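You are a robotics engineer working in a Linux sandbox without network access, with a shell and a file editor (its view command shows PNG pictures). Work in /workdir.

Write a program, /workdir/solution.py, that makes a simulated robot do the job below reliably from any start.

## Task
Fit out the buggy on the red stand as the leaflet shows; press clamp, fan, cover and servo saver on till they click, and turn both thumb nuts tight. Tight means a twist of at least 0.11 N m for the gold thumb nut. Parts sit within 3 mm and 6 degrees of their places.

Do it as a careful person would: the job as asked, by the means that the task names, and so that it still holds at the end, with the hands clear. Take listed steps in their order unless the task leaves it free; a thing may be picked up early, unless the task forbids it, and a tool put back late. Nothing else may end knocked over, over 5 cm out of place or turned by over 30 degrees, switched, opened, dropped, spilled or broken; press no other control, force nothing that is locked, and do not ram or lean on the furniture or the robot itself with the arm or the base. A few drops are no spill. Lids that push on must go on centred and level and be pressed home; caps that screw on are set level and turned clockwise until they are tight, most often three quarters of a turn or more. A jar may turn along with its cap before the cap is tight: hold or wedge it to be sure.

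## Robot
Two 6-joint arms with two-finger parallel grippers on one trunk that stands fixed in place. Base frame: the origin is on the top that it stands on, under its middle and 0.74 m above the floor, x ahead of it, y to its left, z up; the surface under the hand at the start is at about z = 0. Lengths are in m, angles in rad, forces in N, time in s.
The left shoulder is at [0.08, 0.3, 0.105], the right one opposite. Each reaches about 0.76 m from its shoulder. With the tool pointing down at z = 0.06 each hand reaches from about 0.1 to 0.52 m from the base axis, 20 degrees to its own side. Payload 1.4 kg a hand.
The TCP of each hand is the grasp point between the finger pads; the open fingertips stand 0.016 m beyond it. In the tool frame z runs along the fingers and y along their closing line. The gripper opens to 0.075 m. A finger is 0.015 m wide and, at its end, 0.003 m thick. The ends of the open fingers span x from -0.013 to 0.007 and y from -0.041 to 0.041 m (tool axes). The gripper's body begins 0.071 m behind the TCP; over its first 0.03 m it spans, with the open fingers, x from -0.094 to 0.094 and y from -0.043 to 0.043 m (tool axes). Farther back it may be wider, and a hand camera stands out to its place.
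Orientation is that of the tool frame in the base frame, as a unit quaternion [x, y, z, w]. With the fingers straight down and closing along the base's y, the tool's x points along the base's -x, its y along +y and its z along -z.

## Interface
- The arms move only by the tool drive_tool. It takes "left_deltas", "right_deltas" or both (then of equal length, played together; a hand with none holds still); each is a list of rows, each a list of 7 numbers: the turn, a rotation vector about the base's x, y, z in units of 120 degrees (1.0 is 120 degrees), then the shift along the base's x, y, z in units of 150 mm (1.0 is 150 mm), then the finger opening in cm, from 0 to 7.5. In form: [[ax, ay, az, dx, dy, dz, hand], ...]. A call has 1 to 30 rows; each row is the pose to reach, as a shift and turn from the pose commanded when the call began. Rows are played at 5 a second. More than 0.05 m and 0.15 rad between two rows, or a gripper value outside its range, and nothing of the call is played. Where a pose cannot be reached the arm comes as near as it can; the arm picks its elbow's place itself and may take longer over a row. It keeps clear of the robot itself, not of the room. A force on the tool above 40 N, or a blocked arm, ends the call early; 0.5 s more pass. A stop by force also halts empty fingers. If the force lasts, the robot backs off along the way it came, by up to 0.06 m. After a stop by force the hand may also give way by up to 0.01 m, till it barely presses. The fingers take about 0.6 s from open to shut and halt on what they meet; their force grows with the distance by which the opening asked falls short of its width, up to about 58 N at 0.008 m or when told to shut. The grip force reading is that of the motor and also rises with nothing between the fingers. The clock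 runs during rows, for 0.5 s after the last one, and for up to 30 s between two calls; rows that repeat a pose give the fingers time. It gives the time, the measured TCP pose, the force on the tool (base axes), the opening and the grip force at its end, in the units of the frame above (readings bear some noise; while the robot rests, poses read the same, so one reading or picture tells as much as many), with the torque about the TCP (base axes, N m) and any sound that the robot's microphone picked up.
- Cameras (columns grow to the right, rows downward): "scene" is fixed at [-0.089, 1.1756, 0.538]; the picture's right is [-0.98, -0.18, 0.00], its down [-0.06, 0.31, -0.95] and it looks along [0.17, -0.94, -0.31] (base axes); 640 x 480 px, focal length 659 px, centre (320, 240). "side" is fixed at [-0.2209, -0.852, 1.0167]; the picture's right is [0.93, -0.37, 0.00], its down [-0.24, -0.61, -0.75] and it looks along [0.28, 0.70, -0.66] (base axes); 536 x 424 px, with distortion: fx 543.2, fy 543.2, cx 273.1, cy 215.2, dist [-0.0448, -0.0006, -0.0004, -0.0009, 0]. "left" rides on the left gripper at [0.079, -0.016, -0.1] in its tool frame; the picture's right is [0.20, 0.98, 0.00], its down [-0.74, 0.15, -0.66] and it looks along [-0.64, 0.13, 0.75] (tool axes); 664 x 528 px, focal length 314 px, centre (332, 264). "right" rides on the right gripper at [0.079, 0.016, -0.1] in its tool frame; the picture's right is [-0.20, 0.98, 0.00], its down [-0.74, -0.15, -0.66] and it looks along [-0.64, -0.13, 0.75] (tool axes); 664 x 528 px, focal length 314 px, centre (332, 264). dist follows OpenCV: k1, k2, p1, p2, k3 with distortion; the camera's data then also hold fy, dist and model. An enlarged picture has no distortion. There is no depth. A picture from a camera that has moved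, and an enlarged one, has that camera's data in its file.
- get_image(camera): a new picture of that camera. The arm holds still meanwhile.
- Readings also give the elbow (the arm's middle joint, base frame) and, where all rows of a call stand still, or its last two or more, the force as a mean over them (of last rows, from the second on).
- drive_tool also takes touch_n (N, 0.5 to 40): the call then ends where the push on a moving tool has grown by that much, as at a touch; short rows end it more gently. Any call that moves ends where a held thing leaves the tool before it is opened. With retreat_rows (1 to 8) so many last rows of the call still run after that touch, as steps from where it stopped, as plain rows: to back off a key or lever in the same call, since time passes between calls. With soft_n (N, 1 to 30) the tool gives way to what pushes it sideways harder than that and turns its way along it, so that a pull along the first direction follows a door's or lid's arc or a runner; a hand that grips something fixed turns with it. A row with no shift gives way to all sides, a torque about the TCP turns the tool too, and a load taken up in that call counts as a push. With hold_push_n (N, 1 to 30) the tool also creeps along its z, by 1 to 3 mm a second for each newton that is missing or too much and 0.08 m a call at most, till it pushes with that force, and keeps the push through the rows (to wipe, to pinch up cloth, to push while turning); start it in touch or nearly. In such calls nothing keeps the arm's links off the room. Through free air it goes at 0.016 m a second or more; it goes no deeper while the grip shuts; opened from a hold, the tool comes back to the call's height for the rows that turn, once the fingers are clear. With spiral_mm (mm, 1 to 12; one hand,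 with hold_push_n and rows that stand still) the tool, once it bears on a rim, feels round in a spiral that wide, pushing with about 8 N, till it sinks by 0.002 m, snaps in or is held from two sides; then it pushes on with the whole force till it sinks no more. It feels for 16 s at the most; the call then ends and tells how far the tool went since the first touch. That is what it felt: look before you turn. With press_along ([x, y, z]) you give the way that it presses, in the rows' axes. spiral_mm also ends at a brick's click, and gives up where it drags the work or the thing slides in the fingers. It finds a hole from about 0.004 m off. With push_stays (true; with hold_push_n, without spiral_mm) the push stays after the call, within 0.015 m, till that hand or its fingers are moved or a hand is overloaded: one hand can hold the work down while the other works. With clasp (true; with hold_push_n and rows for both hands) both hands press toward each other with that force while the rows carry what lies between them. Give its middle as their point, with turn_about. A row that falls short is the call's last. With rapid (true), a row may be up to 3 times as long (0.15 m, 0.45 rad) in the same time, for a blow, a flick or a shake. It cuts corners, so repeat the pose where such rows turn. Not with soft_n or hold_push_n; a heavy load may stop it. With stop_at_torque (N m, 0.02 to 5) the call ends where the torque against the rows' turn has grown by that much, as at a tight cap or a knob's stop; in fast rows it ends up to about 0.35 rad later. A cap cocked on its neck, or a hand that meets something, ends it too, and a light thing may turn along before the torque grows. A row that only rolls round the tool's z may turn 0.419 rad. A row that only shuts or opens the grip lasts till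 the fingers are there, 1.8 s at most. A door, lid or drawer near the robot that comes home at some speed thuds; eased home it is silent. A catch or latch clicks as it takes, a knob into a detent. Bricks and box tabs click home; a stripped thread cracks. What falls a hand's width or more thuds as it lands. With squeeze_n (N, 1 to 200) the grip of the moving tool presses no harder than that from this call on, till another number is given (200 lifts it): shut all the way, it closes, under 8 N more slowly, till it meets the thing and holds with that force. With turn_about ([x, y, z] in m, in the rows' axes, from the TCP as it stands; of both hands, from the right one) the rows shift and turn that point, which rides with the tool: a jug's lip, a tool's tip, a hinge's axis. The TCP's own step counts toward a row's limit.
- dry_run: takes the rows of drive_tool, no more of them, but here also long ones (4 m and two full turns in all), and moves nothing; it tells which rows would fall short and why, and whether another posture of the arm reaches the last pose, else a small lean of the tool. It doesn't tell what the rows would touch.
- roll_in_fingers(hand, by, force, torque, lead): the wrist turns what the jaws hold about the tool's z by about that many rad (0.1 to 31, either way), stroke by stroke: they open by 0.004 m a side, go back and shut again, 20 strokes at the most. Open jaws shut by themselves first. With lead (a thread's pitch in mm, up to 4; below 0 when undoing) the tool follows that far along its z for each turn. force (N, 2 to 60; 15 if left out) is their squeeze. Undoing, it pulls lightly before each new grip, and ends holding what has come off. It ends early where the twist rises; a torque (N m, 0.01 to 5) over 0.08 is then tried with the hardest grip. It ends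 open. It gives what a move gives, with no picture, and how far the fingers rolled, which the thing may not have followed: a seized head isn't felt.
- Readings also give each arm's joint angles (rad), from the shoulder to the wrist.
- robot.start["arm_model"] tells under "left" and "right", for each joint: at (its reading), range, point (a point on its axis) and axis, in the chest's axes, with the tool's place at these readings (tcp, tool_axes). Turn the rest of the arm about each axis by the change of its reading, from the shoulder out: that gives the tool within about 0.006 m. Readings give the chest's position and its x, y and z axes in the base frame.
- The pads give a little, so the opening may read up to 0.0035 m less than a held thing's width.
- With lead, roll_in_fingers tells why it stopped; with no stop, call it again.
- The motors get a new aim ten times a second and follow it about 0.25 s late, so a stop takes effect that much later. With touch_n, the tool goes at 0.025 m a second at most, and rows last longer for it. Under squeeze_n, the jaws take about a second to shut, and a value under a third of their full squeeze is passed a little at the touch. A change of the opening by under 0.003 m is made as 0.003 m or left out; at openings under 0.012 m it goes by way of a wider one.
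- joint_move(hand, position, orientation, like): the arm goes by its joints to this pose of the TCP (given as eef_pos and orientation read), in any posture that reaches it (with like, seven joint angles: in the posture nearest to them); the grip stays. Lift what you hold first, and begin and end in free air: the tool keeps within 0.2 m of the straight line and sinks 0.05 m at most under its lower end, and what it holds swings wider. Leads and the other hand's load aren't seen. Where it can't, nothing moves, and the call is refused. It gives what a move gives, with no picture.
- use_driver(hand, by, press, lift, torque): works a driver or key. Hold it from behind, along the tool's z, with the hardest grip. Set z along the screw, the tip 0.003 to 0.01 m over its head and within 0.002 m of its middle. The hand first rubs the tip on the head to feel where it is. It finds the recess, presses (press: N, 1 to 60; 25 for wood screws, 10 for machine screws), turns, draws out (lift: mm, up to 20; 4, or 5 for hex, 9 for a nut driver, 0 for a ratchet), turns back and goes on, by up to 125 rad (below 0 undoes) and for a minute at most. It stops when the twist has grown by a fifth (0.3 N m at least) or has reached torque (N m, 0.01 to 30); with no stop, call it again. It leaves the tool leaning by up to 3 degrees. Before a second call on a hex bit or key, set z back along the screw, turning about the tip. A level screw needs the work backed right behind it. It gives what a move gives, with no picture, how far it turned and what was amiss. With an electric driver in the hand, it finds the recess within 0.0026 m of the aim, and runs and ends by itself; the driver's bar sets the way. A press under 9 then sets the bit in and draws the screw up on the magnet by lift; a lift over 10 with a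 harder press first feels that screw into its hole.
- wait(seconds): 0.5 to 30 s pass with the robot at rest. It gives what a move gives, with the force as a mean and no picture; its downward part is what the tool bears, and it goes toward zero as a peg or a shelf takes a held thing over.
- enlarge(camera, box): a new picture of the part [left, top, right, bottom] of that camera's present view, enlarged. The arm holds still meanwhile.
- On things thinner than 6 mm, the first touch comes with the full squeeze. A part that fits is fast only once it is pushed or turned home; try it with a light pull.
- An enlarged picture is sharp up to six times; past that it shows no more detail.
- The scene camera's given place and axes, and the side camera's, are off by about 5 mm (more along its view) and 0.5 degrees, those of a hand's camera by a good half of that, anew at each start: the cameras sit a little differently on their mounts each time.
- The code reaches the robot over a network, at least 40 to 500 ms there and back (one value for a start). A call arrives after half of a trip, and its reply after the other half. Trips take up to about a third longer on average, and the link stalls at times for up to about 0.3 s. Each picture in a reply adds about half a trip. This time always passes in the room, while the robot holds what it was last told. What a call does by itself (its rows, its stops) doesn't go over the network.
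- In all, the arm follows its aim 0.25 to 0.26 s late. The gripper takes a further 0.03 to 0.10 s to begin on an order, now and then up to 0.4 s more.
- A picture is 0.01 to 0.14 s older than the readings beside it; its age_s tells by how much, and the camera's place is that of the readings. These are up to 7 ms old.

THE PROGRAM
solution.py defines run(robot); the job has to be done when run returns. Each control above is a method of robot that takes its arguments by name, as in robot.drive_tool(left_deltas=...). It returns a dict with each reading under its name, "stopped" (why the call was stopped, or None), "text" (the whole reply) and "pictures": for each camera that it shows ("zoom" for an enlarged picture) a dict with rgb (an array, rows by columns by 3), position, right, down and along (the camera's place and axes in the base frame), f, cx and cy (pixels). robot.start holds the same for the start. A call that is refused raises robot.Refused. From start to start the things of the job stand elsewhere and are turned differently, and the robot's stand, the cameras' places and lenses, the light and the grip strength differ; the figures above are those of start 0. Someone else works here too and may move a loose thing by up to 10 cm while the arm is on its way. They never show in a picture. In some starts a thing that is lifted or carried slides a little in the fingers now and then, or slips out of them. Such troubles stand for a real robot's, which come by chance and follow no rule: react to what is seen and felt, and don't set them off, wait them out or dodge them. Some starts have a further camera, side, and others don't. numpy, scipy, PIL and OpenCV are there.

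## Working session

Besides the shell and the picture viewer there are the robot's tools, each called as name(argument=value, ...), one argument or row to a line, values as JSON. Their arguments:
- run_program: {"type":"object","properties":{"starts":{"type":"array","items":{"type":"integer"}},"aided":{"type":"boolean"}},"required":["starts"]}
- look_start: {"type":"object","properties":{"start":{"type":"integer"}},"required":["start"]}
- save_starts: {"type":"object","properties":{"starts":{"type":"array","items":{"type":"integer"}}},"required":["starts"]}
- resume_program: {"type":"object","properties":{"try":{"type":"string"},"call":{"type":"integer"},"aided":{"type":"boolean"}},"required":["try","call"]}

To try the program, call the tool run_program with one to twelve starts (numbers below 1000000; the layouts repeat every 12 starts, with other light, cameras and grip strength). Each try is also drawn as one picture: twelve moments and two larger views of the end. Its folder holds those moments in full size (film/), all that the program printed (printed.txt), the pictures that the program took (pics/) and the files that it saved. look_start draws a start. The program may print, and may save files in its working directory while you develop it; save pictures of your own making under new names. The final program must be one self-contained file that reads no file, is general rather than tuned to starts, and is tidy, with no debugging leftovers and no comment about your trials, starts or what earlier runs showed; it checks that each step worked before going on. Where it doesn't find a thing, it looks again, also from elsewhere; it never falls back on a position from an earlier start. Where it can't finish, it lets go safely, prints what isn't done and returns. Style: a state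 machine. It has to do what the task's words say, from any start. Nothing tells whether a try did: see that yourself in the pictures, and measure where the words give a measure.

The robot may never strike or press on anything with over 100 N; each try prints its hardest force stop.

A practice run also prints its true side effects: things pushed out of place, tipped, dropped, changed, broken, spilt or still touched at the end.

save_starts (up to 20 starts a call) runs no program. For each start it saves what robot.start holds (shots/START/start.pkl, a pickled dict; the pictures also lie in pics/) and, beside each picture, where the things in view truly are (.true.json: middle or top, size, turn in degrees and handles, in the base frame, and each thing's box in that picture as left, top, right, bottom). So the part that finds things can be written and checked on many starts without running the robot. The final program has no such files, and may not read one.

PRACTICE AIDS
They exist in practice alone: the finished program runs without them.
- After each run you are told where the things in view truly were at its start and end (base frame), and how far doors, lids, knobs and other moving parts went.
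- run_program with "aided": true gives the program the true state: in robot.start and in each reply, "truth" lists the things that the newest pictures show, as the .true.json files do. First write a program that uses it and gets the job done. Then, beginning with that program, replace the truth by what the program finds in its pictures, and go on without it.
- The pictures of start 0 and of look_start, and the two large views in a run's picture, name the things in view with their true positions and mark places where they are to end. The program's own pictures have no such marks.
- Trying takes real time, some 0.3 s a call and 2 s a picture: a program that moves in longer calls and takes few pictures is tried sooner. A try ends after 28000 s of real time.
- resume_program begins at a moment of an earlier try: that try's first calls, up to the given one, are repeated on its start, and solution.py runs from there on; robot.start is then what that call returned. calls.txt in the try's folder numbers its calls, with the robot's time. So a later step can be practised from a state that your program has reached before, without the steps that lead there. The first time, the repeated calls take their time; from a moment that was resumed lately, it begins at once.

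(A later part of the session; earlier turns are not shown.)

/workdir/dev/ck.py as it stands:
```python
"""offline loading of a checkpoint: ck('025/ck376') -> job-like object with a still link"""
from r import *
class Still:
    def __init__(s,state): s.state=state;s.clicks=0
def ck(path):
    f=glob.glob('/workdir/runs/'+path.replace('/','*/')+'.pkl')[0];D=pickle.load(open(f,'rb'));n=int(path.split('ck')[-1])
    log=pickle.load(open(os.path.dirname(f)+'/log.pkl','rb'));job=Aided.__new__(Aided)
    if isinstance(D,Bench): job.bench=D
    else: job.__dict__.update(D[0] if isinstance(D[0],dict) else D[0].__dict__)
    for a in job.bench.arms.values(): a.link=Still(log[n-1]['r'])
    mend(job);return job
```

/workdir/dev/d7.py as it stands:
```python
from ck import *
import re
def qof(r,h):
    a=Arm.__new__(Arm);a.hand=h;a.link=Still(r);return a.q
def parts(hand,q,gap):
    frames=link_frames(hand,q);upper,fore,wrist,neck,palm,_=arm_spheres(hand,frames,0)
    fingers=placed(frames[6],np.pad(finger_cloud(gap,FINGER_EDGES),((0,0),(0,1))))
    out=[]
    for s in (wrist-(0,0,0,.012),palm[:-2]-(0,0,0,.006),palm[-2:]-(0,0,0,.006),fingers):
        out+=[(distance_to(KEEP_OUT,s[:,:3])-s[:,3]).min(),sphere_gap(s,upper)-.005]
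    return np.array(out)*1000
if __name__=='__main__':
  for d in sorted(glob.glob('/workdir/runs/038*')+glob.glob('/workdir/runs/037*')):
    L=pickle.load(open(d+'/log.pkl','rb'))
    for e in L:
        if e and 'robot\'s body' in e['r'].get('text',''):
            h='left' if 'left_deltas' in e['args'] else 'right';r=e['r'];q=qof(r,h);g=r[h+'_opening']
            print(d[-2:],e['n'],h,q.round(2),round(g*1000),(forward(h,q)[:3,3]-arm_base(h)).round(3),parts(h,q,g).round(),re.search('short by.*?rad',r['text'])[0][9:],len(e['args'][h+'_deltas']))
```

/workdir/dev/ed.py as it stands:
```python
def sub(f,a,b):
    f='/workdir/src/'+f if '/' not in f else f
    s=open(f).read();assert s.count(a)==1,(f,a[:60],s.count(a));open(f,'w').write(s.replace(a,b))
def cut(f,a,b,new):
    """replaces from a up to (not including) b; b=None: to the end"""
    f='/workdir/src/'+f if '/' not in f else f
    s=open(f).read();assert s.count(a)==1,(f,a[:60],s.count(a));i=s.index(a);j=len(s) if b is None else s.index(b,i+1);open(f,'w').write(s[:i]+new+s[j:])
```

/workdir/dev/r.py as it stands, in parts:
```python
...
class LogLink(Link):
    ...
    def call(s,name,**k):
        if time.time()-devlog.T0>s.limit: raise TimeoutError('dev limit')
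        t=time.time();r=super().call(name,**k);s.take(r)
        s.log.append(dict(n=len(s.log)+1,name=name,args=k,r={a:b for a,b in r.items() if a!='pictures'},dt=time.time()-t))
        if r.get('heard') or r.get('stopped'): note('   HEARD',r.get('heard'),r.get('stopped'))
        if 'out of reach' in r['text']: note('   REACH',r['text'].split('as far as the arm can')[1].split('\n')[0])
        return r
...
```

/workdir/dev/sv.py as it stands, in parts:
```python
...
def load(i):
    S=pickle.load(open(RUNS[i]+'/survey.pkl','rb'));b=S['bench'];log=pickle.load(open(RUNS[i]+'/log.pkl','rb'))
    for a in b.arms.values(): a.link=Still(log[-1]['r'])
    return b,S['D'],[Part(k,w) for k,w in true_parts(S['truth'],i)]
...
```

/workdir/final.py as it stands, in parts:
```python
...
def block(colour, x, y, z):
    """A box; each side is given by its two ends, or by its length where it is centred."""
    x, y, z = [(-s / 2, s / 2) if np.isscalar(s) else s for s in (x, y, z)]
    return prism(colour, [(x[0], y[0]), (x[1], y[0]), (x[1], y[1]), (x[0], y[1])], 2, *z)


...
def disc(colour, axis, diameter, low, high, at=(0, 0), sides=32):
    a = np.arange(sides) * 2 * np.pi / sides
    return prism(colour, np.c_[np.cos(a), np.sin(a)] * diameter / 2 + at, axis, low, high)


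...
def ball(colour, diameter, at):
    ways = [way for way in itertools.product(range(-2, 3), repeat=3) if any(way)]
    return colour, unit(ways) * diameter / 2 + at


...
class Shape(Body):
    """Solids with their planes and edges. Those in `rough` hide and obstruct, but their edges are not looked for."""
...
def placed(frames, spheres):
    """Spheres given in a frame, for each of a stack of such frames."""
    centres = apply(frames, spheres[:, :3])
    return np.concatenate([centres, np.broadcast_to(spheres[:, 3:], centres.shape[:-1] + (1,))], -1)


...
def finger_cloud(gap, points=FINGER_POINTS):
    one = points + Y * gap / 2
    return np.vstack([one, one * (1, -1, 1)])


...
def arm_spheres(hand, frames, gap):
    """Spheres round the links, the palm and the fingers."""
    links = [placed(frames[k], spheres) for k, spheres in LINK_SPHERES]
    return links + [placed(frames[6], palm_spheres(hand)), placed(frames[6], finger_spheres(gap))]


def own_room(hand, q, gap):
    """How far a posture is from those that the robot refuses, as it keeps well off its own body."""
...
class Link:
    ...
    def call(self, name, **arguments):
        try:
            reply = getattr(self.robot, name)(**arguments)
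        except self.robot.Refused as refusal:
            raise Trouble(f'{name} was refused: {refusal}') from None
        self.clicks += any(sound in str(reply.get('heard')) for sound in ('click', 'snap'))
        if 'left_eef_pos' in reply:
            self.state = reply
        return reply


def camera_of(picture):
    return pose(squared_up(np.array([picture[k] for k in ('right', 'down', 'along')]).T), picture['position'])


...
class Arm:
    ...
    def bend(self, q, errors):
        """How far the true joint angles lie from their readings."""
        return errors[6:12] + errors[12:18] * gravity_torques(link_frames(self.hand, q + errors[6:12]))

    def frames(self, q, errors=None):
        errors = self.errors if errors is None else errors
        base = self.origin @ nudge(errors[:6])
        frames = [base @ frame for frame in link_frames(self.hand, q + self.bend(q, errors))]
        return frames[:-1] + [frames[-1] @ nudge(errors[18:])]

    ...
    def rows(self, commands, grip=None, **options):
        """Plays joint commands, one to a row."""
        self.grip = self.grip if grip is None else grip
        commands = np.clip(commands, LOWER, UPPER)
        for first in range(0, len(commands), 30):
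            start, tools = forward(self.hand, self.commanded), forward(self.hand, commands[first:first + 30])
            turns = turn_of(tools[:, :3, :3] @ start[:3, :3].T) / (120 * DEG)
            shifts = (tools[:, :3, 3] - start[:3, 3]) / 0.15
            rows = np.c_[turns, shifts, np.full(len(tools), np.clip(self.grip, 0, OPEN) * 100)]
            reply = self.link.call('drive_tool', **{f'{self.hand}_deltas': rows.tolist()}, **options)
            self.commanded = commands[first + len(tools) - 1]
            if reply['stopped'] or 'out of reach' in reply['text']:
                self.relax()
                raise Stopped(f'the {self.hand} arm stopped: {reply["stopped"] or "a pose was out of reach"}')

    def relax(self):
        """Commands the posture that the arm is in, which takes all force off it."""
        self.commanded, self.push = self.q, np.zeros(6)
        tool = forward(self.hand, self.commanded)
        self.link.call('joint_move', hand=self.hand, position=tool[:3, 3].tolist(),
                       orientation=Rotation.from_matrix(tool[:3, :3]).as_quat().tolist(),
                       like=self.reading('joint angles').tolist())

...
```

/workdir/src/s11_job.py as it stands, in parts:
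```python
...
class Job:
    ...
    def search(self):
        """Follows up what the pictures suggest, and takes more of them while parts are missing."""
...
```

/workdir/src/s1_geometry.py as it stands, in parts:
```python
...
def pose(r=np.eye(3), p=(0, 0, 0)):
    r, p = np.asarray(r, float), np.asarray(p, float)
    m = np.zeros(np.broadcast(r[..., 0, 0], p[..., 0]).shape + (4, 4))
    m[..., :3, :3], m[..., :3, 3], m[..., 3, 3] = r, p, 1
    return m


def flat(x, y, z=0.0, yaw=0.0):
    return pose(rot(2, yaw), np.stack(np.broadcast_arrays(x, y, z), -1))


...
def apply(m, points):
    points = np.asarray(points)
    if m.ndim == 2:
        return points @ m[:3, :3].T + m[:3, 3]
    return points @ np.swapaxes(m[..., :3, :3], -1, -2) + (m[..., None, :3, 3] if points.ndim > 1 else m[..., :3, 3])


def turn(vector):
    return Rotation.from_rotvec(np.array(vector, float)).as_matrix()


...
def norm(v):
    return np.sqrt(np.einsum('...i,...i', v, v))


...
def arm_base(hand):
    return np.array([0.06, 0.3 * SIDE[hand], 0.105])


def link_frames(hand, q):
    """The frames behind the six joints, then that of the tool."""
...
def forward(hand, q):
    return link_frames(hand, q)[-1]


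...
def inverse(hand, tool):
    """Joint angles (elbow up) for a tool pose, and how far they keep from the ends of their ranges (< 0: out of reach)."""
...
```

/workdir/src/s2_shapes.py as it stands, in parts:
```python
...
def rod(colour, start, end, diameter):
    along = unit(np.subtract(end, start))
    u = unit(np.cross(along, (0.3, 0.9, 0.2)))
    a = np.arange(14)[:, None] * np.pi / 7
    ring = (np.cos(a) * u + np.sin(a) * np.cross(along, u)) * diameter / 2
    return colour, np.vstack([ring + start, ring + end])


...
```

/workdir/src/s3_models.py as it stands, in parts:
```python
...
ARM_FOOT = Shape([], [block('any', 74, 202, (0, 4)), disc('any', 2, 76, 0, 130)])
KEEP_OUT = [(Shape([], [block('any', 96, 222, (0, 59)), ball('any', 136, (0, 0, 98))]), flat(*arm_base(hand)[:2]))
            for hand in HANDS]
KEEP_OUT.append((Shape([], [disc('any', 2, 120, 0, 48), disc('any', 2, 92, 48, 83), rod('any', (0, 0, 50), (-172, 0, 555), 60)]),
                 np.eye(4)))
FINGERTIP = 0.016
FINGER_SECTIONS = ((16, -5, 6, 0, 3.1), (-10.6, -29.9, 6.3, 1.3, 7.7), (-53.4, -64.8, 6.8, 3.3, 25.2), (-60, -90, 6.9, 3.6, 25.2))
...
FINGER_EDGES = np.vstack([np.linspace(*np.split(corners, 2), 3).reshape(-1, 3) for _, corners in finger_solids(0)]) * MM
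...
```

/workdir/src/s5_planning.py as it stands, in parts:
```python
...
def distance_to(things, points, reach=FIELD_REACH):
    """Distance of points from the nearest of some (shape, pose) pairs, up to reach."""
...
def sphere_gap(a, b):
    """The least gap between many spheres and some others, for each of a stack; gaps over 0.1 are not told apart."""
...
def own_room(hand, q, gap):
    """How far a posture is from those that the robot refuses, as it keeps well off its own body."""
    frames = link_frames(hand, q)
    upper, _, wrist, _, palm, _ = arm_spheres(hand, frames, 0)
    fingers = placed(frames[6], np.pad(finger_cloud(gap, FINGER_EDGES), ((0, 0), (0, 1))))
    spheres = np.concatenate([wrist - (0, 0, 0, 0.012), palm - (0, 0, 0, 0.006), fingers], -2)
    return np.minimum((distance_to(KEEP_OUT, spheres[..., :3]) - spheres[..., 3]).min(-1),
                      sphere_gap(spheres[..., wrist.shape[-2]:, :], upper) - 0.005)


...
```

run_program(
  starts=[14,15,16,17,18],
  aided=true,
)

```text
start 14: the program ran to its end; ended at 62 s after 604 calls; force stops 0; side effects: none; picture: runs/039_start14/film.png
truly, at the start (base frame, m): silver buggy motor middle [0.51, -0.198, 0.018], turned 6.0 degrees; orange speed controller middle [0.37, 0.212, 0.012], turned -88.0 degrees; purple receiver middle [0.411, 0.029, 0.008], turned -6.0 degrees; red banded servo middle [0.305, 0.271, 0.021], turned 104.0 degrees; long stick pack middle [0.249, -0.122, 0.012], turned 34.0 degrees; blue battery strap middle [0.235, -0.237, 0.007], turned -17.0 degrees; red finned motor clamp middle [0.372, -0.17, 0.013], turned 90.0 degrees; black cooling fan middle [0.296, 0.189, 0.006], turned 7.0 degrees; clear receiver cover middle [0.362, 0.132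, 0.01], turned -166.0 degrees; white servo saver middle [0.12, -0.069, 0.006], turned -152.0 degrees; gold thumb nut middle [0.061, -0.07, 0.006], turned -77.0 degrees; gold thumb nut middle [0.044, 0.109, 0.006], turned 3.0 degrees; club address label middle [0.45, -0.358, 0.075], turned -90.0 degrees; label feeder middle [0.476, -0.358, 0.038], turned -90.0 degrees; front right buggy wheel middle [0.357, 0.175, 0.062], turned to -0.0 degrees (shut 0.0, open 360.0); boxed shocks middle [0.292, -0.32, 0.011], turned -90.0 degrees
truly, at the end (base frame, m): silver buggy motor middle [0.51, -0.198, 0.018], turned 6.0 degrees; orange speed controller middle [0.37, 0.212, 0.012], turned -88.0 degrees; purple receiver middle [0.411, 0.029, 0.008], turned -6.0 degrees; red banded servo middle [0.305, 0.271, 0.021], turned 104.0 degrees; long stick pack middle [0.249, -0.122, 0.012], turned 34.0 degrees; blue battery strap middle [0.235, -0.237, 0.007], turned -17.0 degrees; red finned motor clamp middle [0.372, -0.17, 0.013], turned 90.0 degrees; black cooling fan middle [0.296, 0.189, 0.006], turned 7.0 degrees; clear receiver cover middle [0.362, 0.132, 0.01], turned -166.0 degrees; white servo saver middle [0.12, -0.069, 0.006], turned -152.0 degrees; gold thumb nut middle [0.061, -0.07, 0.006], turned -77.0 degrees; gold thumb nut middle [0.044, 0.109, 0.006], turned 3.0 degrees; front right buggy wheel middle [0.357, 0.175, 0.062], turned to -0.0 degrees (shut 0.0, open 360.0); front left buggy wheel middle [0.183, 0.175, 0.062], turned to -0.0 degrees (shut 0.0, open 360.0); buggy chassis middle [0.27, 0.054, 0.076], turned -90.0 degrees; buggy leaflet middle [0.595, 0.103, 0.133], turned -97.0 degrees
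truly, parts that move: front right buggy wheel turns from 0 (shut) to 360 (open) degrees: -0 at the start, -0 to -0 on the way, -0 at the end; front left buggy wheel turns from 0 (shut) to 360 (open) degrees: -0 at the start, -0 to -0 on the way, -0 at the end

start 15: the program ran to its end; ended at 44 s after 604 calls; force stops 0; side effects: none; picture: runs/039_start15/film.png
truly, at the start (base frame, m): silver buggy motor middle [0.49, 0.076, 0.018], turned -179.0 degrees; orange speed controller middle [0.362, 0.163, 0.012], turned -133.0 degrees; purple receiver middle [0.412, 0.23, 0.008], turned -97.0 degrees; red banded servo middle [0.209, 0.221, 0.021], turned -179.0 degrees; long stick pack middle [0.348, -0.134, 0.012], turned 48.0 degrees; blue battery strap middle [0.199, -0.113, 0.007], turned 98.0 degrees; red finned motor clamp middle [0.606, -0.146, 0.013], turned 64.0 degrees; black cooling fan middle [0.482, 0.179, 0.006], turned -144.0 degrees; clear receiver cover middle [0.111, 0.157, 0.01], turned 55.0 degrees; white servo saver middle [0.146, 0.067, 0.006], turned 165.0 degrees; gold thumb nut middle [0.423, 0.015, 0.006], turned 0.0 degrees; gold thumb nut middle [0.463, -0.11, 0.006], turned -52.0 degrees; boxed shocks middle [0.342, -0.32, 0.011], turned -90.0 degrees; club address label middle [0.5, -0.358, 0.075], turned -90.0 degrees; front right buggy wheel middle [0.407, 0.175, 0.062], turned to -0.0 degrees (shut 0.0, open 360.0); boxed bearings middle [0.392, -0.398, 0.012], turned -90.0 degrees
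truly, at the end (base frame, m): silver buggy motor middle [0.49, 0.076, 0.018], turned -179.0 degrees; orange speed controller middle [0.362, 0.163, 0.012], turned -133.0 degrees; purple receiver middle [0.412, 0.23, 0.008], turned -97.0 degrees; red banded servo middle [0.209, 0.221, 0.021], turned -179.0 degrees; long stick pack middle [0.348, -0.134, 0.012], turned 48.0 degrees; blue battery strap middle [0.199, -0.113, 0.007], turned 98.0 degrees; black cooling fan middle [0.482, 0.179, 0.006], turned -144.0 degrees; clear receiver cover middle [0.111, 0.157, 0.01], turned 55.0 degrees; white servo saver middle [0.146, 0.067, 0.006], turned 165.0 degrees; gold thumb nut middle [0.423, 0.015, 0.006], turned 0.0 degrees; gold thumb nut middle [0.463, -0.11, 0.006], turned -52.0 degrees; front right buggy wheel middle [0.407, 0.175, 0.062], turned to -0.0 degrees (shut 0.0, open 360.0); front left buggy wheel middle [0.233, 0.175, 0.062], turned to -0.0 degrees (shut 0.0, open 360.0); buggy chassis middle [0.32, 0.054, 0.076], turned -90.0 degrees; brown spares carton left bottom flap middle [0.25, -0.535, 0.008], turned to 0.0 degrees (shut 90.0, open 0.0); boxed servo middle [0.242, -0.398, 0.013], turned -90.0 degrees
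truly, parts that move: front right buggy wheel turns from 0 (shut) to 360 (open) degrees: -0 at the start, -0 to -0 on the way, -0 at the end; front left buggy wheel turns from 0 (shut) to 360 (open) degrees: -0 at the start, -0 to -0 on the way, -0 at the end; brown spares carton left bottom flap turns from 90 (shut) to 0 (open) degrees: 0 at the start, 0 to 0 on the way, 0 at the end

start 16: the program ran to its end; ended at 78 s after 604 calls; force stops 0; side effects: none; picture: runs/039_start16/film.png
truly, at the start (base frame, m): silver buggy motor middle [0.417, -0.024, 0.018], turned -165.0 degrees; orange speed controller middle [0.138, 0.213, 0.012], turned -74.0 degrees; purple receiver middle [0.193, 0.297, 0.008], turned 110.0 degrees; red banded servo middle [0.112, 0.112, 0.021], turned 19.0 degrees; long stick pack middle [0.219, -0.136, 0.012], turned -152.0 degrees; blue battery strap middle [0.308, -0.226, 0.007], turned 2.0 degrees; red finned motor clamp middle [0.377, -0.158, 0.013], turned -132.0 degrees; black cooling fan middle [0.424, 0.037, 0.006], turned 70.0 degrees; clear receiver cover middle [0.295, 0.213, 0.01], turned -12.0 degrees; white servo saver middle [0.342, 0.301, 0.006], turned 34.0 degrees; gold thumb nut middle [0.194, 0.167, 0.006], turned -55.0 degrees; gold thumb nut middle [0.11, -0.102, 0.006], turned 74.0 degrees; club address label middle [0.45, -0.358, 0.075], turned -90.0 degrees; label feeder middle [0.476, -0.358, 0.038], turned -90.0 degrees; front right buggy wheel middle [0.357, 0.175, 0.062], turned to -0.0 degrees (shut 0.0, open 360.0); boxed shocks middle [0.292, -0.32, 0.011], turned -90.0 degrees
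truly, at the end (base frame, m): silver buggy motor middle [0.417, -0.024, 0.018], turned -165.0 degrees; orange speed controller middle [0.138, 0.213, 0.012], turned -74.0 degrees; purple receiver middle [0.193, 0.297, 0.008], turned 110.0 degrees; red banded servo middle [0.112, 0.112, 0.021], turned 19.0 degrees; long stick pack middle [0.219, -0.136, 0.012], turned -152.0 degrees; blue battery strap middle [0.308, -0.226, 0.007], turned 2.0 degrees; red finned motor clamp middle [0.377, -0.158, 0.013], turned -132.0 degrees; black cooling fan middle [0.424, 0.037, 0.006], turned 70.0 degrees; clear receiver cover middle [0.295, 0.213, 0.01], turned -12.0 degrees; white servo saver middle [0.342, 0.301, 0.006], turned 34.0 degrees; gold thumb nut middle [0.194, 0.167, 0.006], turned -55.0 degrees; gold thumb nut middle [0.11, -0.102, 0.006], turned 74.0 degrees; front right buggy wheel middle [0.357, 0.175, 0.062], turned to -0.0 degrees (shut 0.0, open 360.0); front left buggy wheel middle [0.183, 0.175, 0.062], turned to -0.0 degrees (shut 0.0, open 360.0); buggy chassis middle [0.27, 0.054, 0.076], turned -90.0 degrees; buggy leaflet middle [0.587, 0.116, 0.133], turned -84.0 degrees
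truly, parts that move: front right buggy wheel turns from 0 (shut) to 360 (open) degrees: -0 at the start, -0 to -0 on the way, -0 at the end; front left buggy wheel turns from 0 (shut) to 360 (open) degrees: -0 at the start, -0 to -0 on the way, -0 at the end

start 17: the program ran to its end; ended at 259 s after 606 calls; force stops 0; side effects: none; picture: runs/039_start17/film.png
truly, at the start (base frame, m): silver buggy motor middle [0.143, 0.093, 0.018], turned -133.0 degrees; orange speed controller middle [0.126, 0.421, 0.012], turned 117.0 degrees; purple receiver middle [0.438, 0.422, 0.008], turned 106.0 degrees; red banded servo middle [0.359, 0.453, 0.021], turned 141.0 degrees; long stick pack middle [0.368, 0.073, 0.012], turned -10.0 degrees; blue battery strap middle [0.327, -0.099, 0.007], turned 2.0 degrees; red finned motor clamp middle [0.405, -0.01, 0.013], turned 121.0 degrees; black cooling fan middle [0.138, 0.229, 0.006], turned 86.0 degrees; clear receiver cover middle [0.191, 0.328, 0.01], turned 161.0 degrees; white servo saver middle [0.375, 0.396, 0.006], turned 6.0 degrees; gold thumb nut middle [0.317, 0.323, 0.006], turned -103.0 degrees; gold thumb nut middle [0.419, 0.306, 0.006], turned 128.0 degrees; front right buggy wheel middle [0.407, 0.325, 0.062], turned to -0.2 degrees (shut 0.0, open 360.0); boxed bearings middle [0.392, -0.248, 0.012], turned -90.0 degrees; buggy chassis middle [0.32, 0.204, 0.076], turned -90.0 degrees; club address label middle [0.5, -0.208, 0.075], turned -90.0 degrees
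truly, at the end (base frame, m): silver buggy motor middle [0.143, 0.093, 0.018], turned -133.0 degrees; orange speed controller middle [0.126, 0.421, 0.012], turned 117.0 degrees; purple receiver middle [0.438, 0.422, 0.008], turned 106.0 degrees; red banded servo middle [0.359, 0.453, 0.021], turned 141.0 degrees; long stick pack middle [0.368, 0.073, 0.012], turned -10.0 degrees; blue battery strap middle [0.327, -0.099, 0.007], turned 2.0 degrees; red finned motor clamp middle [0.405, -0.01, 0.013], turned 121.0 degrees; black cooling fan middle [0.138, 0.229, 0.006], turned 86.0 degrees; clear receiver cover middle [0.191, 0.328, 0.01], turned 161.0 degrees; white servo saver middle [0.375, 0.396, 0.006], turned 6.0 degrees; gold thumb nut middle [0.317, 0.323, 0.006], turned -103.0 degrees; gold thumb nut middle [0.419, 0.306, 0.006], turned 128.0 degrees; buggy chassis middle [0.32, 0.204, 0.076], turned -90.0 degrees; rear left buggy wheel middle [0.233, 0.065, 0.062], turned to -0.0 degrees (shut 0.0, open 360.0); rear right buggy wheel middle [0.407, 0.065, 0.062], turned to -0.0 degrees (shut 0.0, open 360.0); front left buggy wheel middle [0.233, 0.325, 0.062], turned to -0.0 degrees (shut 0.0, open 360.0)
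truly, parts that move: front right buggy wheel turns from 0 (shut) to 360 (open) degrees: -0.2 at the start, -0.2 to -0.2 on the way, -0.2 at the end; front left buggy wheel turns from 0 (shut) to 360 (open) degrees: -0 at the start, -0 to -0 on the way, -0 at the end; rear right buggy wheel turns from 0 (shut) to 360 (open) degrees: -0 at the start, -0 to -0 on the way, -0 at the end; rear left buggy wheel turns from 0 (shut) to 360 (open) degrees: -0 at the start, -0 to -0 on the way, -0 at the end

start 18: the program ran to its end; ended at 45 s after 606 calls; force stops 0; side effects: none; picture: runs/039_start18/film.png
truly, at the start (base frame, m): silver buggy motor middle [0.585, -0.146, 0.018], turned -88.0 degrees; orange speed controller middle [0.414, 0.293, 0.012], turned 170.0 degrees; purple receiver middle [0.306, 0.354, 0.008], turned 123.0 degrees; red banded servo middle [0.277, 0.3, 0.021], turned 110.0 degrees; long stick pack middle [0.208, -0.085, 0.012], turned -11.0 degrees; blue battery strap middle [0.243, -0.189, 0.007], turned 21.0 degrees; red finned motor clamp middle [0.444, 0.004, 0.013], turned 58.0 degrees; black cooling fan middle [0.427, 0.097, 0.006], turned 42.0 degrees; clear receiver cover middle [0.188, 0.258, 0.01], turned -89.0 degrees; white servo saver middle [0.186, 0.16, 0.006], turned 58.0 degrees; gold thumb nut middle [0.272, 0.201, 0.006], turned 105.0 degrees; front right buggy wheel middle [0.407, 0.225, 0.062], turned to -0.0 degrees (shut 0.0, open 360.0); club address label middle [0.5, -0.308, 0.075], turned -90.0 degrees; boxed bearings middle [0.392, -0.348, 0.012], turned -90.0 degrees; boxed shocks middle [0.342, -0.27, 0.011], turned -90.0 degrees; boxed pinions middle [0.325, -0.348, 0.01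], turned -90.0 degrees
truly, at the end (base frame, m): silver buggy motor middle [0.585, -0.146, 0.018], turned -88.0 degrees; orange speed controller middle [0.414, 0.293, 0.012], turned 170.0 degrees; purple receiver middle [0.306, 0.354, 0.008], turned 123.0 degrees; red banded servo middle [0.277, 0.3, 0.021], turned 110.0 degrees; long stick pack middle [0.208, -0.085, 0.012], turned -11.0 degrees; blue battery strap middle [0.243, -0.189, 0.007], turned 21.0 degrees; red finned motor clamp middle [0.444, 0.004, 0.013], turned 58.0 degrees; black cooling fan middle [0.427, 0.097, 0.006], turned 42.0 degrees; clear receiver cover middle [0.188, 0.258, 0.01], turned -89.0 degrees; white servo saver middle [0.186, 0.16, 0.006], turned 58.0 degrees; gold thumb nut middle [0.272, 0.201, 0.006], turned 105.0 degrees; front left buggy wheel middle [0.233, 0.225, 0.062], turned to -0.0 degrees (shut 0.0, open 360.0); buggy chassis middle [0.32, 0.104, 0.076], turned -90.0 degrees; front right buggy wheel middle [0.407, 0.225, 0.062], turned to -0.0 degrees (shut 0.0, open 360.0); rear left buggy wheel middle [0.233, -0.035, 0.062], turned to -0.0 degrees (shut 0.0, open 360.0); rear right buggy wheel middle [0.407, -0.035, 0.062], turned to -0.0 degrees (shut 0.0, open 360.0)
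truly, parts that move: front right buggy wheel turns from 0 (shut) to 360 (open) degrees: -0 at the start, -0 to -0 on the way, -0 at the end; front left buggy wheel turns from 0 (shut) to 360 (open) degrees: -0 at the start, -0 to -0 on the way, -0 at the end; rear right buggy wheel turns from 0 (shut) to 360 (open) degrees: -0 at the start, -0 to -0 on the way, -0 at the end; rear left buggy wheel turns from 0 (shut) to 360 (open) degrees: -0 at the start, -0 to -0 on the way, -0 at the end
```

```bash
cd /workdir/dev && cat > d8.py <<'E'
from d7 import *
def data():
    S=[]
    for d in sorted(glob.glob('/workdir/runs/039*')):
        gap,mast,out=pickle.load(open(d+'/dry.pkl','rb'));M=[];free=[];other=0
        for Q,t in out:
            m=re.search(r'short: row ([\d, ]+) \(row \d+: ([^;]*); short by ([\d.]+)',t)
            if m and 'body' in m[2]:
                k=int(m[1].split(',')[0])-1
                if k>7: M.append(Q[k]+(Q[k-1]-Q[k])*np.clip(float(m[3])/.004-.5,0,1.5))
                else: other+=1
            elif not m: free.append(Q[-1])
        S.append((gap,mast,np.array(M),np.array(free),other))
    return S
if __name__=='__main__':
  for gap,mast,M,free,other in data():
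    r=own_room('left',M,gap)*1000
    print(gap,mast,len(M),len(free),other,np.percentile(r,[0,1,5,25,50,75,95,99,100]).round())
    G=np.array([parts('left',q,gap) for q in M]);j=G.argmin(1)
    for k in np.unique(j): print('    ',['wrist','palm','cam','fing'][k//2],['keep','upper'][k%2],(j==k).sum(),np.percentile(G[j==k,k],[0,10,50,90,100]).round())
E
python d8.py
```

```text
0.0091 0 538 53 0 [-19. -16. -10.  -6.  -2.   2.   6.   9.  11.]
     wrist keep 1 [5. 5. 5. 5. 5.]
     palm keep 133 [-15.  -6.  -0.   4.   8.]
     cam keep 102 [-18.  -8.  -0.   4.  11.]
     cam upper 70 [-11.  -8.  -3.   7.  11.]
     fing keep 232 [-19. -10.  -3.   2.   7.]
0.035 0 538 55 0 [-19. -15. -12.  -5.  -2.   2.   5.   8.  10.]
     wrist keep 4 [-5. -4. -1.  1.  2.]
     palm keep 58 [-19.  -8.  -0.   4.   8.]
     cam keep 110 [-15.  -7.  -1.   4.   9.]
     cam upper 62 [-9. -6. -1.  6. 10.]
     fing keep 304 [-18. -11.  -2.   3.   9.]
0.0619 0 525 70 0 [-18. -15. -10.  -5.  -1.   2.   5.  10.  13.]
     wrist keep 7 [-1. -0.  1.  1.  2.]
     palm keep 15 [-13.  -6.  -2.   5.  11.]
     cam keep 98 [-13.  -7.   0.   5.  10.]
     cam upper 49 [-11.  -7.   1.   6.  10.]
     fing keep 356 [-18.  -9.  -1.   3.  13.]
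0.0148 1 495 104 0 [-15. -14. -11.  -7.  -3.   3.   8.  10.  17.]
     wrist keep 9 [-9. -6.  0.  3.  4.]
     palm keep 54 [-12.  -8.  -1.   5.   6.]
     cam keep 88 [-14.  -9.   1.   5.  10.]
     fing keep 344 [-15. -10.  -4.   7.  17.]
0.055 1 477 123 0 [-14. -13. -11.  -6.  -2.   3.   8.  12.  13.]
     wrist keep 8 [-12.  -9.   2.   8.  10.]
     palm keep 21 [-8. -7. -0. 11. 13.]
     cam keep 78 [-13.  -8.   2.   5.   9.]
     fing keep 370 [-14.  -9.  -3.   6.  13.]
```

```bash
cd /workdir/dev && cat > d9.py <<'E'
from d7 import *
for d in sorted(glob.glob('/workdir/runs/038*')):
    L=pickle.load(open(d+'/log.pkl','rb'))
    cmd={}
    for i,e in enumerate(L):
        if not e: continue
        a=e['args']
        if e['name']=='joint_move': cmd[a['hand']]=pose(Rotation.from_quat(a['orientation']).as_matrix(),a['position'])
        if e['name']!='drive_tool': continue
        h='left' if 'left_deltas' in a else 'right';R=np.array(a[h+'_deltas'])
        if h not in cmd:
            p=next(x for x in L[:i][::-1]+L[i:] if x and h+'_eef_pos' in x['r'])['r'];cmd[h]=forward(h,qof(p,h))
        T=pose(turn(R[:,:3]*120*DEG)@cmd[h][:3,:3],cmd[h][:3,3]+R[:,3:6]*.15);cmd[h]=T[-1]
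        if "robot's body" in e['r']['text']:
            g=e['r'][h+'_opening'];Q=inverse(h,T)[0]
            print(d[-2:],e['n'],round(g*1000),(own_room(h,Q,g)*1000).round()[-8:],e['r']['text'].split('as far as the arm can')[0][-100:].replace('\n','|'),e['r']['text'].split('as far as the arm can')[1].split('\n')[0][:60])
E
python d9.py
```

```text
49 462 29 [9. 7. 4. 2.] , 2.621, 1.011, 1.393, 1.576]|left_elbow: [0.005, 0.226, 0.3439]|left hand out of reach, approached  : row 4 (row 4: the arm would meet the robot's body; short b
49 470 45 [50. 50. 50. 50. 48. 48. 31. 16.]  2.412, 1.265, 1.689, -1.887]|left_elbow: [-0.05, 0.297, 0.3352]|left hand out of reach, approached  : row 26 (row 26: the arm would meet the robot's body; short
49 477 45 [50. 50. 50. 50. 38. 27. 14.] 2.433, 1.236, 1.677, -1.857]|left_elbow: [-0.05, 0.2959, 0.3349]|left hand out of reach, approached  : row 7 (row 7: the arm would meet the robot's body; short b
49 484 45 [50. 50. 50. 43. 35. 26. 26. 15.] .41, 1.269, 1.688, -1.901]|left_elbow: [-0.0511, 0.2952, 0.3338]|left hand out of reach, approached  : row 12 (row 12: the arm would meet the robot's body; short
49 491 45 [50. 50. 50. 40. 32. 24. 24. 16.] .407, 1.285, 1.684, -1.895]|left_elbow: [-0.052, 0.2961, 0.3331]|left hand out of reach, approached  : row 9 (row 9: the arm would meet the robot's body; short b
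49 498 45 [50. 50. 49. 41. 34. 26. 26. 16.] .409, 1.276, 1.689, -1.899]|left_elbow: [-0.0519, 0.296, 0.3331]|left hand out of reach, approached  : row 12 (row 12: the arm would meet the robot's body; short
49 505 45 [50. 50. 50. 45. 36. 27. 27. 18.] .424, 1.257, 1.682, -1.876]|left_elbow: [-0.0512, 0.296, 0.3336]|left hand out of reach, approached  : row 12 (row 12: the arm would meet the robot's body; short
52 302 19 [30. 26. 16.  5.] , 2.0, 1.044, 1.593, -1.731]|left_elbow: [0.064, 0.2451, 0.3671]|left hand out of reach, approached  : row 4 (row 4: the arm would meet the robot's body; short b
52 378 48 [38. 34. 28. 23. 21. 19. 19.  8.] 0, 2.424, 1.379, 2.204, 1.806]|left_elbow: [0.06, 0.391, 0.3441]|left hand out of reach, approached  : row 20 (row 20: the arm would meet the robot's body; short
54 399 60 [ 8. 10.  6.  3.  3.  6.  9.  9.]  2.583, 1.037, 1.501, 0.991]|left_elbow: [-0.023, 0.246, 0.3411]|left hand out of reach, approached  : row 6 (row 6: the arm would meet the robot's body; short b
54 409 60 [12.  7.  4.  2.  2.  5.  8.  8.] 2.574, 1.033, 1.499, 0.981]|left_elbow: [-0.0229, 0.246, 0.3412]|left hand out of reach, approached  : row 9 (row 9: the arm would meet the robot's body; short b
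54 419 60 [6. 8. 3. 1. 1. 4. 8. 8.] 2.576, 1.044, 1.499, 0.962]|left_elbow: [-0.0179, 0.2461, 0.343]|left hand out of reach, approached  : row 6 (row 6: the arm would meet the robot's body; short b
54 427 60 [50. 50. 50. 50. 50. 47. 27.  6.] .456, 1.206, 1.581, 1.293]|left_elbow: [-0.0619, 0.2669, 0.3238]|left hand out of reach, approached  : row 15 (row 15: the arm would meet the robot's body; short
54 434 60 [50. 50. 50. 50. 50. 47. 27.  7.] , 2.456, 1.211, 1.581, 1.29]|left_elbow: [-0.0609, 0.267, 0.325]|left hand out of reach, approached  : row 22 (row 22: the arm would meet the robot's body; short
54 441 60 [50. 50. 50. 50. 50. 48. 27.  6.] .456, 1.213, 1.581, 1.325]|left_elbow: [-0.0631, 0.2691, 0.3251]|left hand out of reach, approached  : row 15 (row 15: the arm would meet the robot's body; short
54 450 60 [6. 8. 3. 1. 1. 4. 8. 8.] .578, 1.038, 1.501, 0.949]|left_elbow: [-0.0202, 0.2438, 0.3422]|left hand out of reach, approached  : row 6 (row 6: the arm would meet the robot's body; short b
54 460 60 [7. 9. 4. 2. 1. 4. 8. 8.] , 2.573, 1.04, 1.503, 0.967]|left_elbow: [-0.019, 0.2459, 0.343]|left hand out of reach, approached  : row 6 (row 6: the arm would meet the robot's body; short b
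54 469 60 [ 7. 10.  5.  2.  2.  5.  8.  8.] 2.581, 1.038, 1.496, 1.005]|left_elbow: [-0.024, 0.2469, 0.3412]|left hand out of reach, approached  : row 6 (row 6: the arm would meet the robot's body; short b
55 360 11 [13.  8.  4.] .601, 1.052, 1.772, 1.051]|left_elbow: [-0.0622, 0.3379, 0.3239]|left hand out of reach, approached  : row 3 (row 3: the arm would meet the robot's body; short b
```

```bash
cd /workdir/dev && cat > d10.py <<'E'
from d8 import *
from scipy.optimize import least_squares
S=data()
extra=np.array([[.04,-.51,2.46,1.2,-.11,1.88]])
def boxd(p,lo,hi):
    d=np.abs(p-(np.add(lo,hi))/2)-np.subtract(hi,lo)/2
    return norm(np.maximum(d,0))+np.minimum(d.max(-1),0)
def cap(p,a,b):
    a,b=np.array(a,float),np.array(b,float);t=np.clip((p-a)@(b-a)/((b-a)@(b-a)+1e-12),0,1);return norm(p-a-t[...,None]*(b-a))
def cyl(p,r,top):
    d=np.stack([norm(p[...,:2])-r,p[...,2]-top],-1);return norm(np.maximum(d,0))+np.minimum(d.max(-1),0)
def prep(q,gap):
    F=link_frames('left',q);up,fore,wrist,neck,palm,fing=arm_spheres('left',F,0)
    C=finger_cloud(gap,FINGER_EDGES);k=C[:,2]>-.02
    G=[np.concatenate([wrist,neck],1),palm[:,:-13],palm[:,-13:-2],palm[:,-2:],placed(F[6],np.c_[C[k],0*C[k,0]]),placed(F[6],np.c_[C[~k],0*C[~k,0]])]
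    return [(s[...,:3]*1000,apply(inv(F[0]),s[...,:3])*1000,apply(inv(F[1]),s[...,:3])*1000,s[...,3]*1000) for s in G]
P=[prep(M,gap) for gap,mast,M,_,_ in S]
O=arm_base('left')*(1,1,0)*1000
names=['wrist','palm','brk','cam','tip','fing'];obs=['box','col','sh','up','m1','m2','rod']
p0=dict(x0=-48,x1=48,hy=111,top=59,cr=50,ct=120,sx=20,sl=20,sr=50,ur=43,m1=60,h1=48,m2=46,h2=83,rr=30,ew=-12,ep=-6,eb=-6,ec=-6,ef=0)
def G(v,P):
    p=types.SimpleNamespace(**dict(zip(p0,v)));out=[]
    for groups in P:
        g=[]
        for (w,l0,l1,r),e in zip(groups,(p.ew,p.ep,p.eb,p.ec,0,p.ef)):
            D=[boxd(w-O,(p.x0,-p.hy,-99),(p.x1,p.hy,p.top)),cyl(w-O,p.cr,p.ct),cap(l0,(p.sx,-p.sl,0),(p.sx,p.sl,0))-p.sr,cap(l1,(0,0,40),(0,0,264))-p.ur,cyl(w,p.m1,p.h1),cyl(w,p.m2,p.h2),cap(w,(0,0,50),(-172,0,555))-p.rr]
            g+=[(d-r-e).min(-1) for d in D]
        out.append(np.array(g))
    return np.hstack(out)
if __name__=='__main__':
  v0=np.array(list(p0.values()),float)
  r=least_squares(lambda v:np.r_[G(v,P).min(0),(v-v0)*.03],v0,loss='soft_l1',f_scale=3,diff_step=None,x_scale=5,max_nfev=40);print(r.cost,dict(zip(p0,r.x.round())))
  g=G(r.x,P);m=g.min(0);print(np.percentile(m,[0,1,5,25,50,75,95,99,100]).round())
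  for j in range(len(g)):
    u=g.argmin(0)==j
    if u.any(): print('   ',names[j//7],obs[j%7],u.sum(),np.percentile(m[u],[0,10,50,90,100]).round())
  print(G(r.x,[prep(np.array([[.04,-.52,2.43,1.24,-.11,1.86]]),.045)]).reshape(6,7).round())
  pickle.dump(r.x,open('d10.pkl','wb'))
E
time python d10.py
```

```text
10777.19768286874 {'x0': np.float64(-13.0), 'x1': np.float64(38.0), 'hy': np.float64(101.0), 'top': np.float64(65.0), 'cr': np.float64(35.0), 'ct': np.float64(120.0), 'sx': np.float64(13.0), 'sl': np.float64(0.0), 'sr': np.float64(53.0), 'ur': np.float64(38.0), 'm1': np.float64(50.0), 'h1': np.float64(56.0), 'm2': np.float64(34.0), 'h2': np.float64(93.0), 'rr': np.float64(31.0), 'ew': np.float64(-11.0), 'ep': np.float64(-6.0), 'eb': np.float64(-4.0), 'ec': np.float64(-5.0), 'ef': np.float64(2.0)}
[-20. -10.  -6.  -2.  -0.   2.   6.  10.  16.]
    wrist sh 18 [-3. -2. -0.  4.  5.]
    wrist m2 6 [-5. -5. -0.  7.  8.]
    wrist rod 14 [-5. -3.  1.  5.  8.]
    palm box 18 [-9. -5.  1.  4.  5.]
    palm sh 119 [-9. -4. -0.  5. 10.]
    palm m1 17 [-2. -0.  2.  4.  6.]
    palm m2 41 [-6. -5. -0.  2.  6.]
    palm rod 27 [-10.  -4.   0.   7.  11.]
    brk box 3 [-1. -1.  0.  1.  1.]
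    brk sh 132 [-10.  -4.   0.   3.  16.]
    brk m2 2 [-8. -8. -6. -4. -3.]
    brk rod 3 [-14. -14. -12.  -2.   1.]
    cam box 25 [-10.  -7.   1.   7.  10.]
    cam sh 306 [-8. -4.  1.  6. 15.]
    cam up 155 [-8. -5.  0.  8. 14.]
    cam m1 6 [-9. -7. -2.  1.  2.]
    cam m2 28 [-5. -4. -1.  2.  4.]
    cam rod 146 [-18.  -9.  -1.   2.   6.]
    tip box 167 [-11.  -6.  -1.   5.   9.]
    tip sh 58 [-4. -1.  1.  2.  3.]
    tip m1 164 [-20.  -6.   0.   2.   5.]
    tip m2 71 [-3. -2. -1.  2.  7.]
    tip rod 29 [-3. -0.  1.  2.  6.]
    fing box 198 [-10.  -4.   0.   5.  10.]
    fing sh 408 [-8. -4. -1.  3. 12.]
    fing m1 139 [-5. -3. -1.  4. 10.]
    fing m2 139 [-4. -2.  1.  6. 12.]
    fing rod 134 [-9. -3.  2.  5. 13.]
[[127.  96.  69.  84. 320. 325. 332.]
 [ 95.  61.  35.  52. 283. 289. 298.]
 [153. 120.  94. 103. 360. 365. 372.]
 [159. 170. 146. 160. 442. 449. 457.]
 [ 76.  84.  56.  94. 335. 350. 354.]
 [ 70.  45.  17.  43. 274. 284. 292.]]
real	1m51.286s
user	1m52.889s
sys	0m1.462s
```

```bash
cd /workdir/dev && cat > d11.py <<'E'
from d10 import *
v=pickle.load(open('d10.pkl','rb'))
for gap,mast,M,_,_ in S:
    f=lambda o:np.r_[G(v,[prep(M+np.r_[0,o[:5]],gap)]).min(0)+o[5]*1000,o*10]
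    r=least_squares(f,np.zeros(6),loss='soft_l1',f_scale=3,max_nfev=10)
    print(gap,r.x.round(3),f(np.zeros(6)).std().round(2),r.fun.std().round(2))
for p in('038_start49/ck','038_start54/ck'):
    f=sorted(glob.glob('/workdir/runs/'+p+'*'))[-1];j=ck(f.split('runs/')[1][:-4]);a=j.bench.arms['left'];print(a.errors[6:12],a.bend(np.array([.04,-.52,2.43,1.24,-.11,1.86]),a.errors))
E
time python d11.py
```

```text
0.0091 [-0.001  0.009 -0.007  0.002 -0.014  0.001] 3.77 3.63
0.035 [-0.004  0.006  0.002 -0.001 -0.013  0.002] 3.48 3.39
0.0619 [ 0.009 -0.024  0.01  -0.017 -0.017 -0.004] 3.8 3.63
0.0148 [ 0.01   0.012 -0.02   0.022  0.013  0.003] 3.84 3.53
0.055 [ 0.038 -0.024  0.021  0.013  0.014  0.002] 3.57 3.44
[-0.0001  0.0039  0.0126 -0.0615  0.0176 -0.0238] [-0.0001  0.0044  0.029  -0.0608  0.0187 -0.0238]
[-0.0001 -0.0058  0.0172  0.0326  0.009  -0.02  ] [-0.0001 -0.0053  0.023   0.0317  0.0096 -0.02  ]
real	0m23.023s
user	0m19.783s
sys	0m1.017s
```

```bash
cd /workdir/dev && python - <<'E'
from ed import *
sub('s3_models.py',"""KEEP_OUT = [(Shape([], [block('any', 96, 222, (0, 59)), ball('any', 136, (0, 0, 98))]), flat(*arm_base(hand)[:2]))
            for hand in HANDS]
KEEP_OUT.append((Shape([], [disc('any', 2, 120, 0, 48), disc('any', 2, 92, 48, 83), rod('any', (0, 0, 50), (-172, 0, 555), 60)]),
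                 np.eye(4)))
""","""KEEP_OUT = [(Shape([], [block('any', 78, 204, (0, 65)), disc('any', 2, 76, 0, 130)]), flat(*arm_base(hand)[:2])) for hand in HANDS]
KEEP_OUT.append((Shape([], [disc('any', 2, 102, 0, 56), disc('any', 2, 72, 56, 93), rod('any', (0, 0, 50), (-172, 0, 555), 64)]),
                 np.eye(4)))
SHOULDER = np.array([[13, 0, 0, 54]]) * MM
""")
sub('s5_planning.py',"""    fingers = placed(frames[6], np.pad(finger_cloud(gap, FINGER_EDGES), ((0, 0), (0, 1))))
    spheres = np.concatenate([wrist - (0, 0, 0, 0.012), palm - (0, 0, 0, 0.006), fingers], -2)
    return np.minimum((distance_to(KEEP_OUT, spheres[..., :3]) - spheres[..., 3]).min(-1),
                      sphere_gap(spheres[..., wrist.shape[-2]:, :], upper) - 0.005)
""","""    fingers = placed(frames[6], np.pad(finger_cloud(gap, FINGER_EDGES), ((0, 0), (0, 1))))
    spheres = np.concatenate([wrist - (0, 0, 0, 0.011), palm - (0, 0, 0, 0.005), fingers + (0, 0, 0, 0.001)], -2)
    return np.minimum((distance_to(KEEP_OUT, spheres[..., :3]) - spheres[..., 3]).min(-1),
                      sphere_gap(spheres, np.concatenate([upper, placed(frames[0], SHOULDER)], -2)))
""")
E
python d8.py | grep -v "^    "; python d9.py | cut -c1-60; grep -n "ball(" ../src/*.py | head -3; python - <<'E'
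from d7 import *
L=pickle.load(open('/workdir/runs/038_start53/log.pkl','rb'))
for e in L[58:63]:
    print(e['n'],e['name'],[qof(e['r'],h).round(2) for h in HANDS] if 'left_eef_pos' in e['r'] else '', e['r']['text'].split('\n')[-1][:300] if e['name']=='drive_tool' else '')
E
```

```text
0.0091 0 538 53 0 [-11.  -9.  -6.  -3.  -1.   2.   7.  11.  15.]
0.035 0 538 55 0 [-11.  -8.  -6.  -3.  -0.   2.   5.   9.  14.]
0.0619 0 525 70 0 [-10.  -8.  -5.  -2.  -0.   2.   7.  11.  14.]
0.0148 1 495 104 0 [-17. -13.  -9.  -3.  -1.   1.   5.   8.  12.]
0.055 1 477 123 0 [-15.  -8.  -5.  -2.  -0.   2.   6.   9.  10.]
49 462 29 [ 3.  1. -2. -3.] , 2.621, 1.011, 1.393, 1.576]|le
49 470 45 [49. 49. 49. 49. 49. 49. 28. 12.]  2.412, 1.265, 1
49 477 45 [49. 49. 49. 49. 37. 24. 10.] 2.433, 1.236, 1.677,
49 484 45 [49. 49. 49. 41. 33. 22. 22. 12.] .41, 1.269, 1.68
49 491 45 [49. 49. 47. 38. 30. 22. 22. 12.] .407, 1.285, 1.6
49 498 45 [49. 49. 46. 39. 32. 23. 23. 12.] .409, 1.276, 1.6
49 505 45 [49. 49. 49. 43. 34. 24. 24. 14.] .424, 1.257, 1.6
52 302 19 [27. 18.  8.  1.] , 2.0, 1.044, 1.593, -1.731]|lef
52 378 48 [38. 33. 27. 23. 18. 16. 16.  9.] 0, 2.424, 1.379,
54 399 60 [ 9. 11.  5.  4.  4.  7. 12. 12.]  2.583, 1.037, 1
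54 409 60 [12.  7.  4.  3.  4.  7. 11. 11.] 2.574, 1.033, 1.
54 419 60 [ 6.  9.  3.  2.  3.  6. 11. 11.] 2.576, 1.044, 1.
54 427 60 [49. 49. 49. 49. 49. 46. 24.  3.] .456, 1.206, 1.5
54 434 60 [49. 49. 49. 49. 49. 46. 24.  4.] , 2.456, 1.211, 
54 441 60 [49. 49. 49. 49. 49. 47. 24.  4.] .456, 1.213, 1.5
54 450 60 [ 6.  9.  3.  2.  3.  6. 11. 11.] .578, 1.038, 1.5
54 460 60 [ 7. 10.  4.  2.  3.  6. 11. 11.] , 2.573, 1.04, 1
54 469 60 [ 8. 10.  5.  3.  3.  6. 11. 11.] 2.581, 1.038, 1.
55 360 11 [10.  5.  0.] .601, 1.052, 1.772, 1.051]|left_elbo
../src/s2_shapes.py:50:def ball(colour, diameter, at):
../src/s4_vision.py:137:        self.hull = np.float32(corners[np.unique((corners @ ball('any', 1, 0)[1].T).argmax(0))])
59 drive_tool [array([ 0.9 , -0.31,  1.21,  1.29,  0.  , -0.  ]), array([-0.89, -0.31,  1.2 ,  1.29,  0.01,  0.  ])] chest axes: [[1.0, 0.0, 0.0], [0.0, 1.0, 0.0], [0.0, 0.0, 1.0]]
60 drive_tool [array([ 0.9 , -0.31,  1.21,  1.29,  0.  , -0.  ]), array([ 1.3 ,  0.53,  0.29,  0.72, -0.53, -1.67])] chest axes: [[1.0, 0.0, 0.0], [0.0, 1.0, 0.0], [0.0, 0.0, 1.0]]
61 drive_tool [array([ 0.91, -0.31,  1.2 ,  1.29,  0.  , -0.  ]), array([ 1.18,  0.76,  0.29,  0.88, -0.42, -1.73])] chest axes: [[1.0, 0.0, 0.0], [0.0, 1.0, 0.0], [0.0, 0.0, 1.0]]
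62 joint_move [array([ 0.91, -0.31,  1.2 ,  1.29,  0.  , -0.  ]), array([ 1.19,  0.76,  0.29,  0.88, -0.42, -1.73])] 
63 wait [array([ 0.91, -0.31,  1.21,  1.29,  0.  , -0.  ]), array([ 1.18,  0.76,  0.29,  0.88, -0.42, -1.73])] 
```

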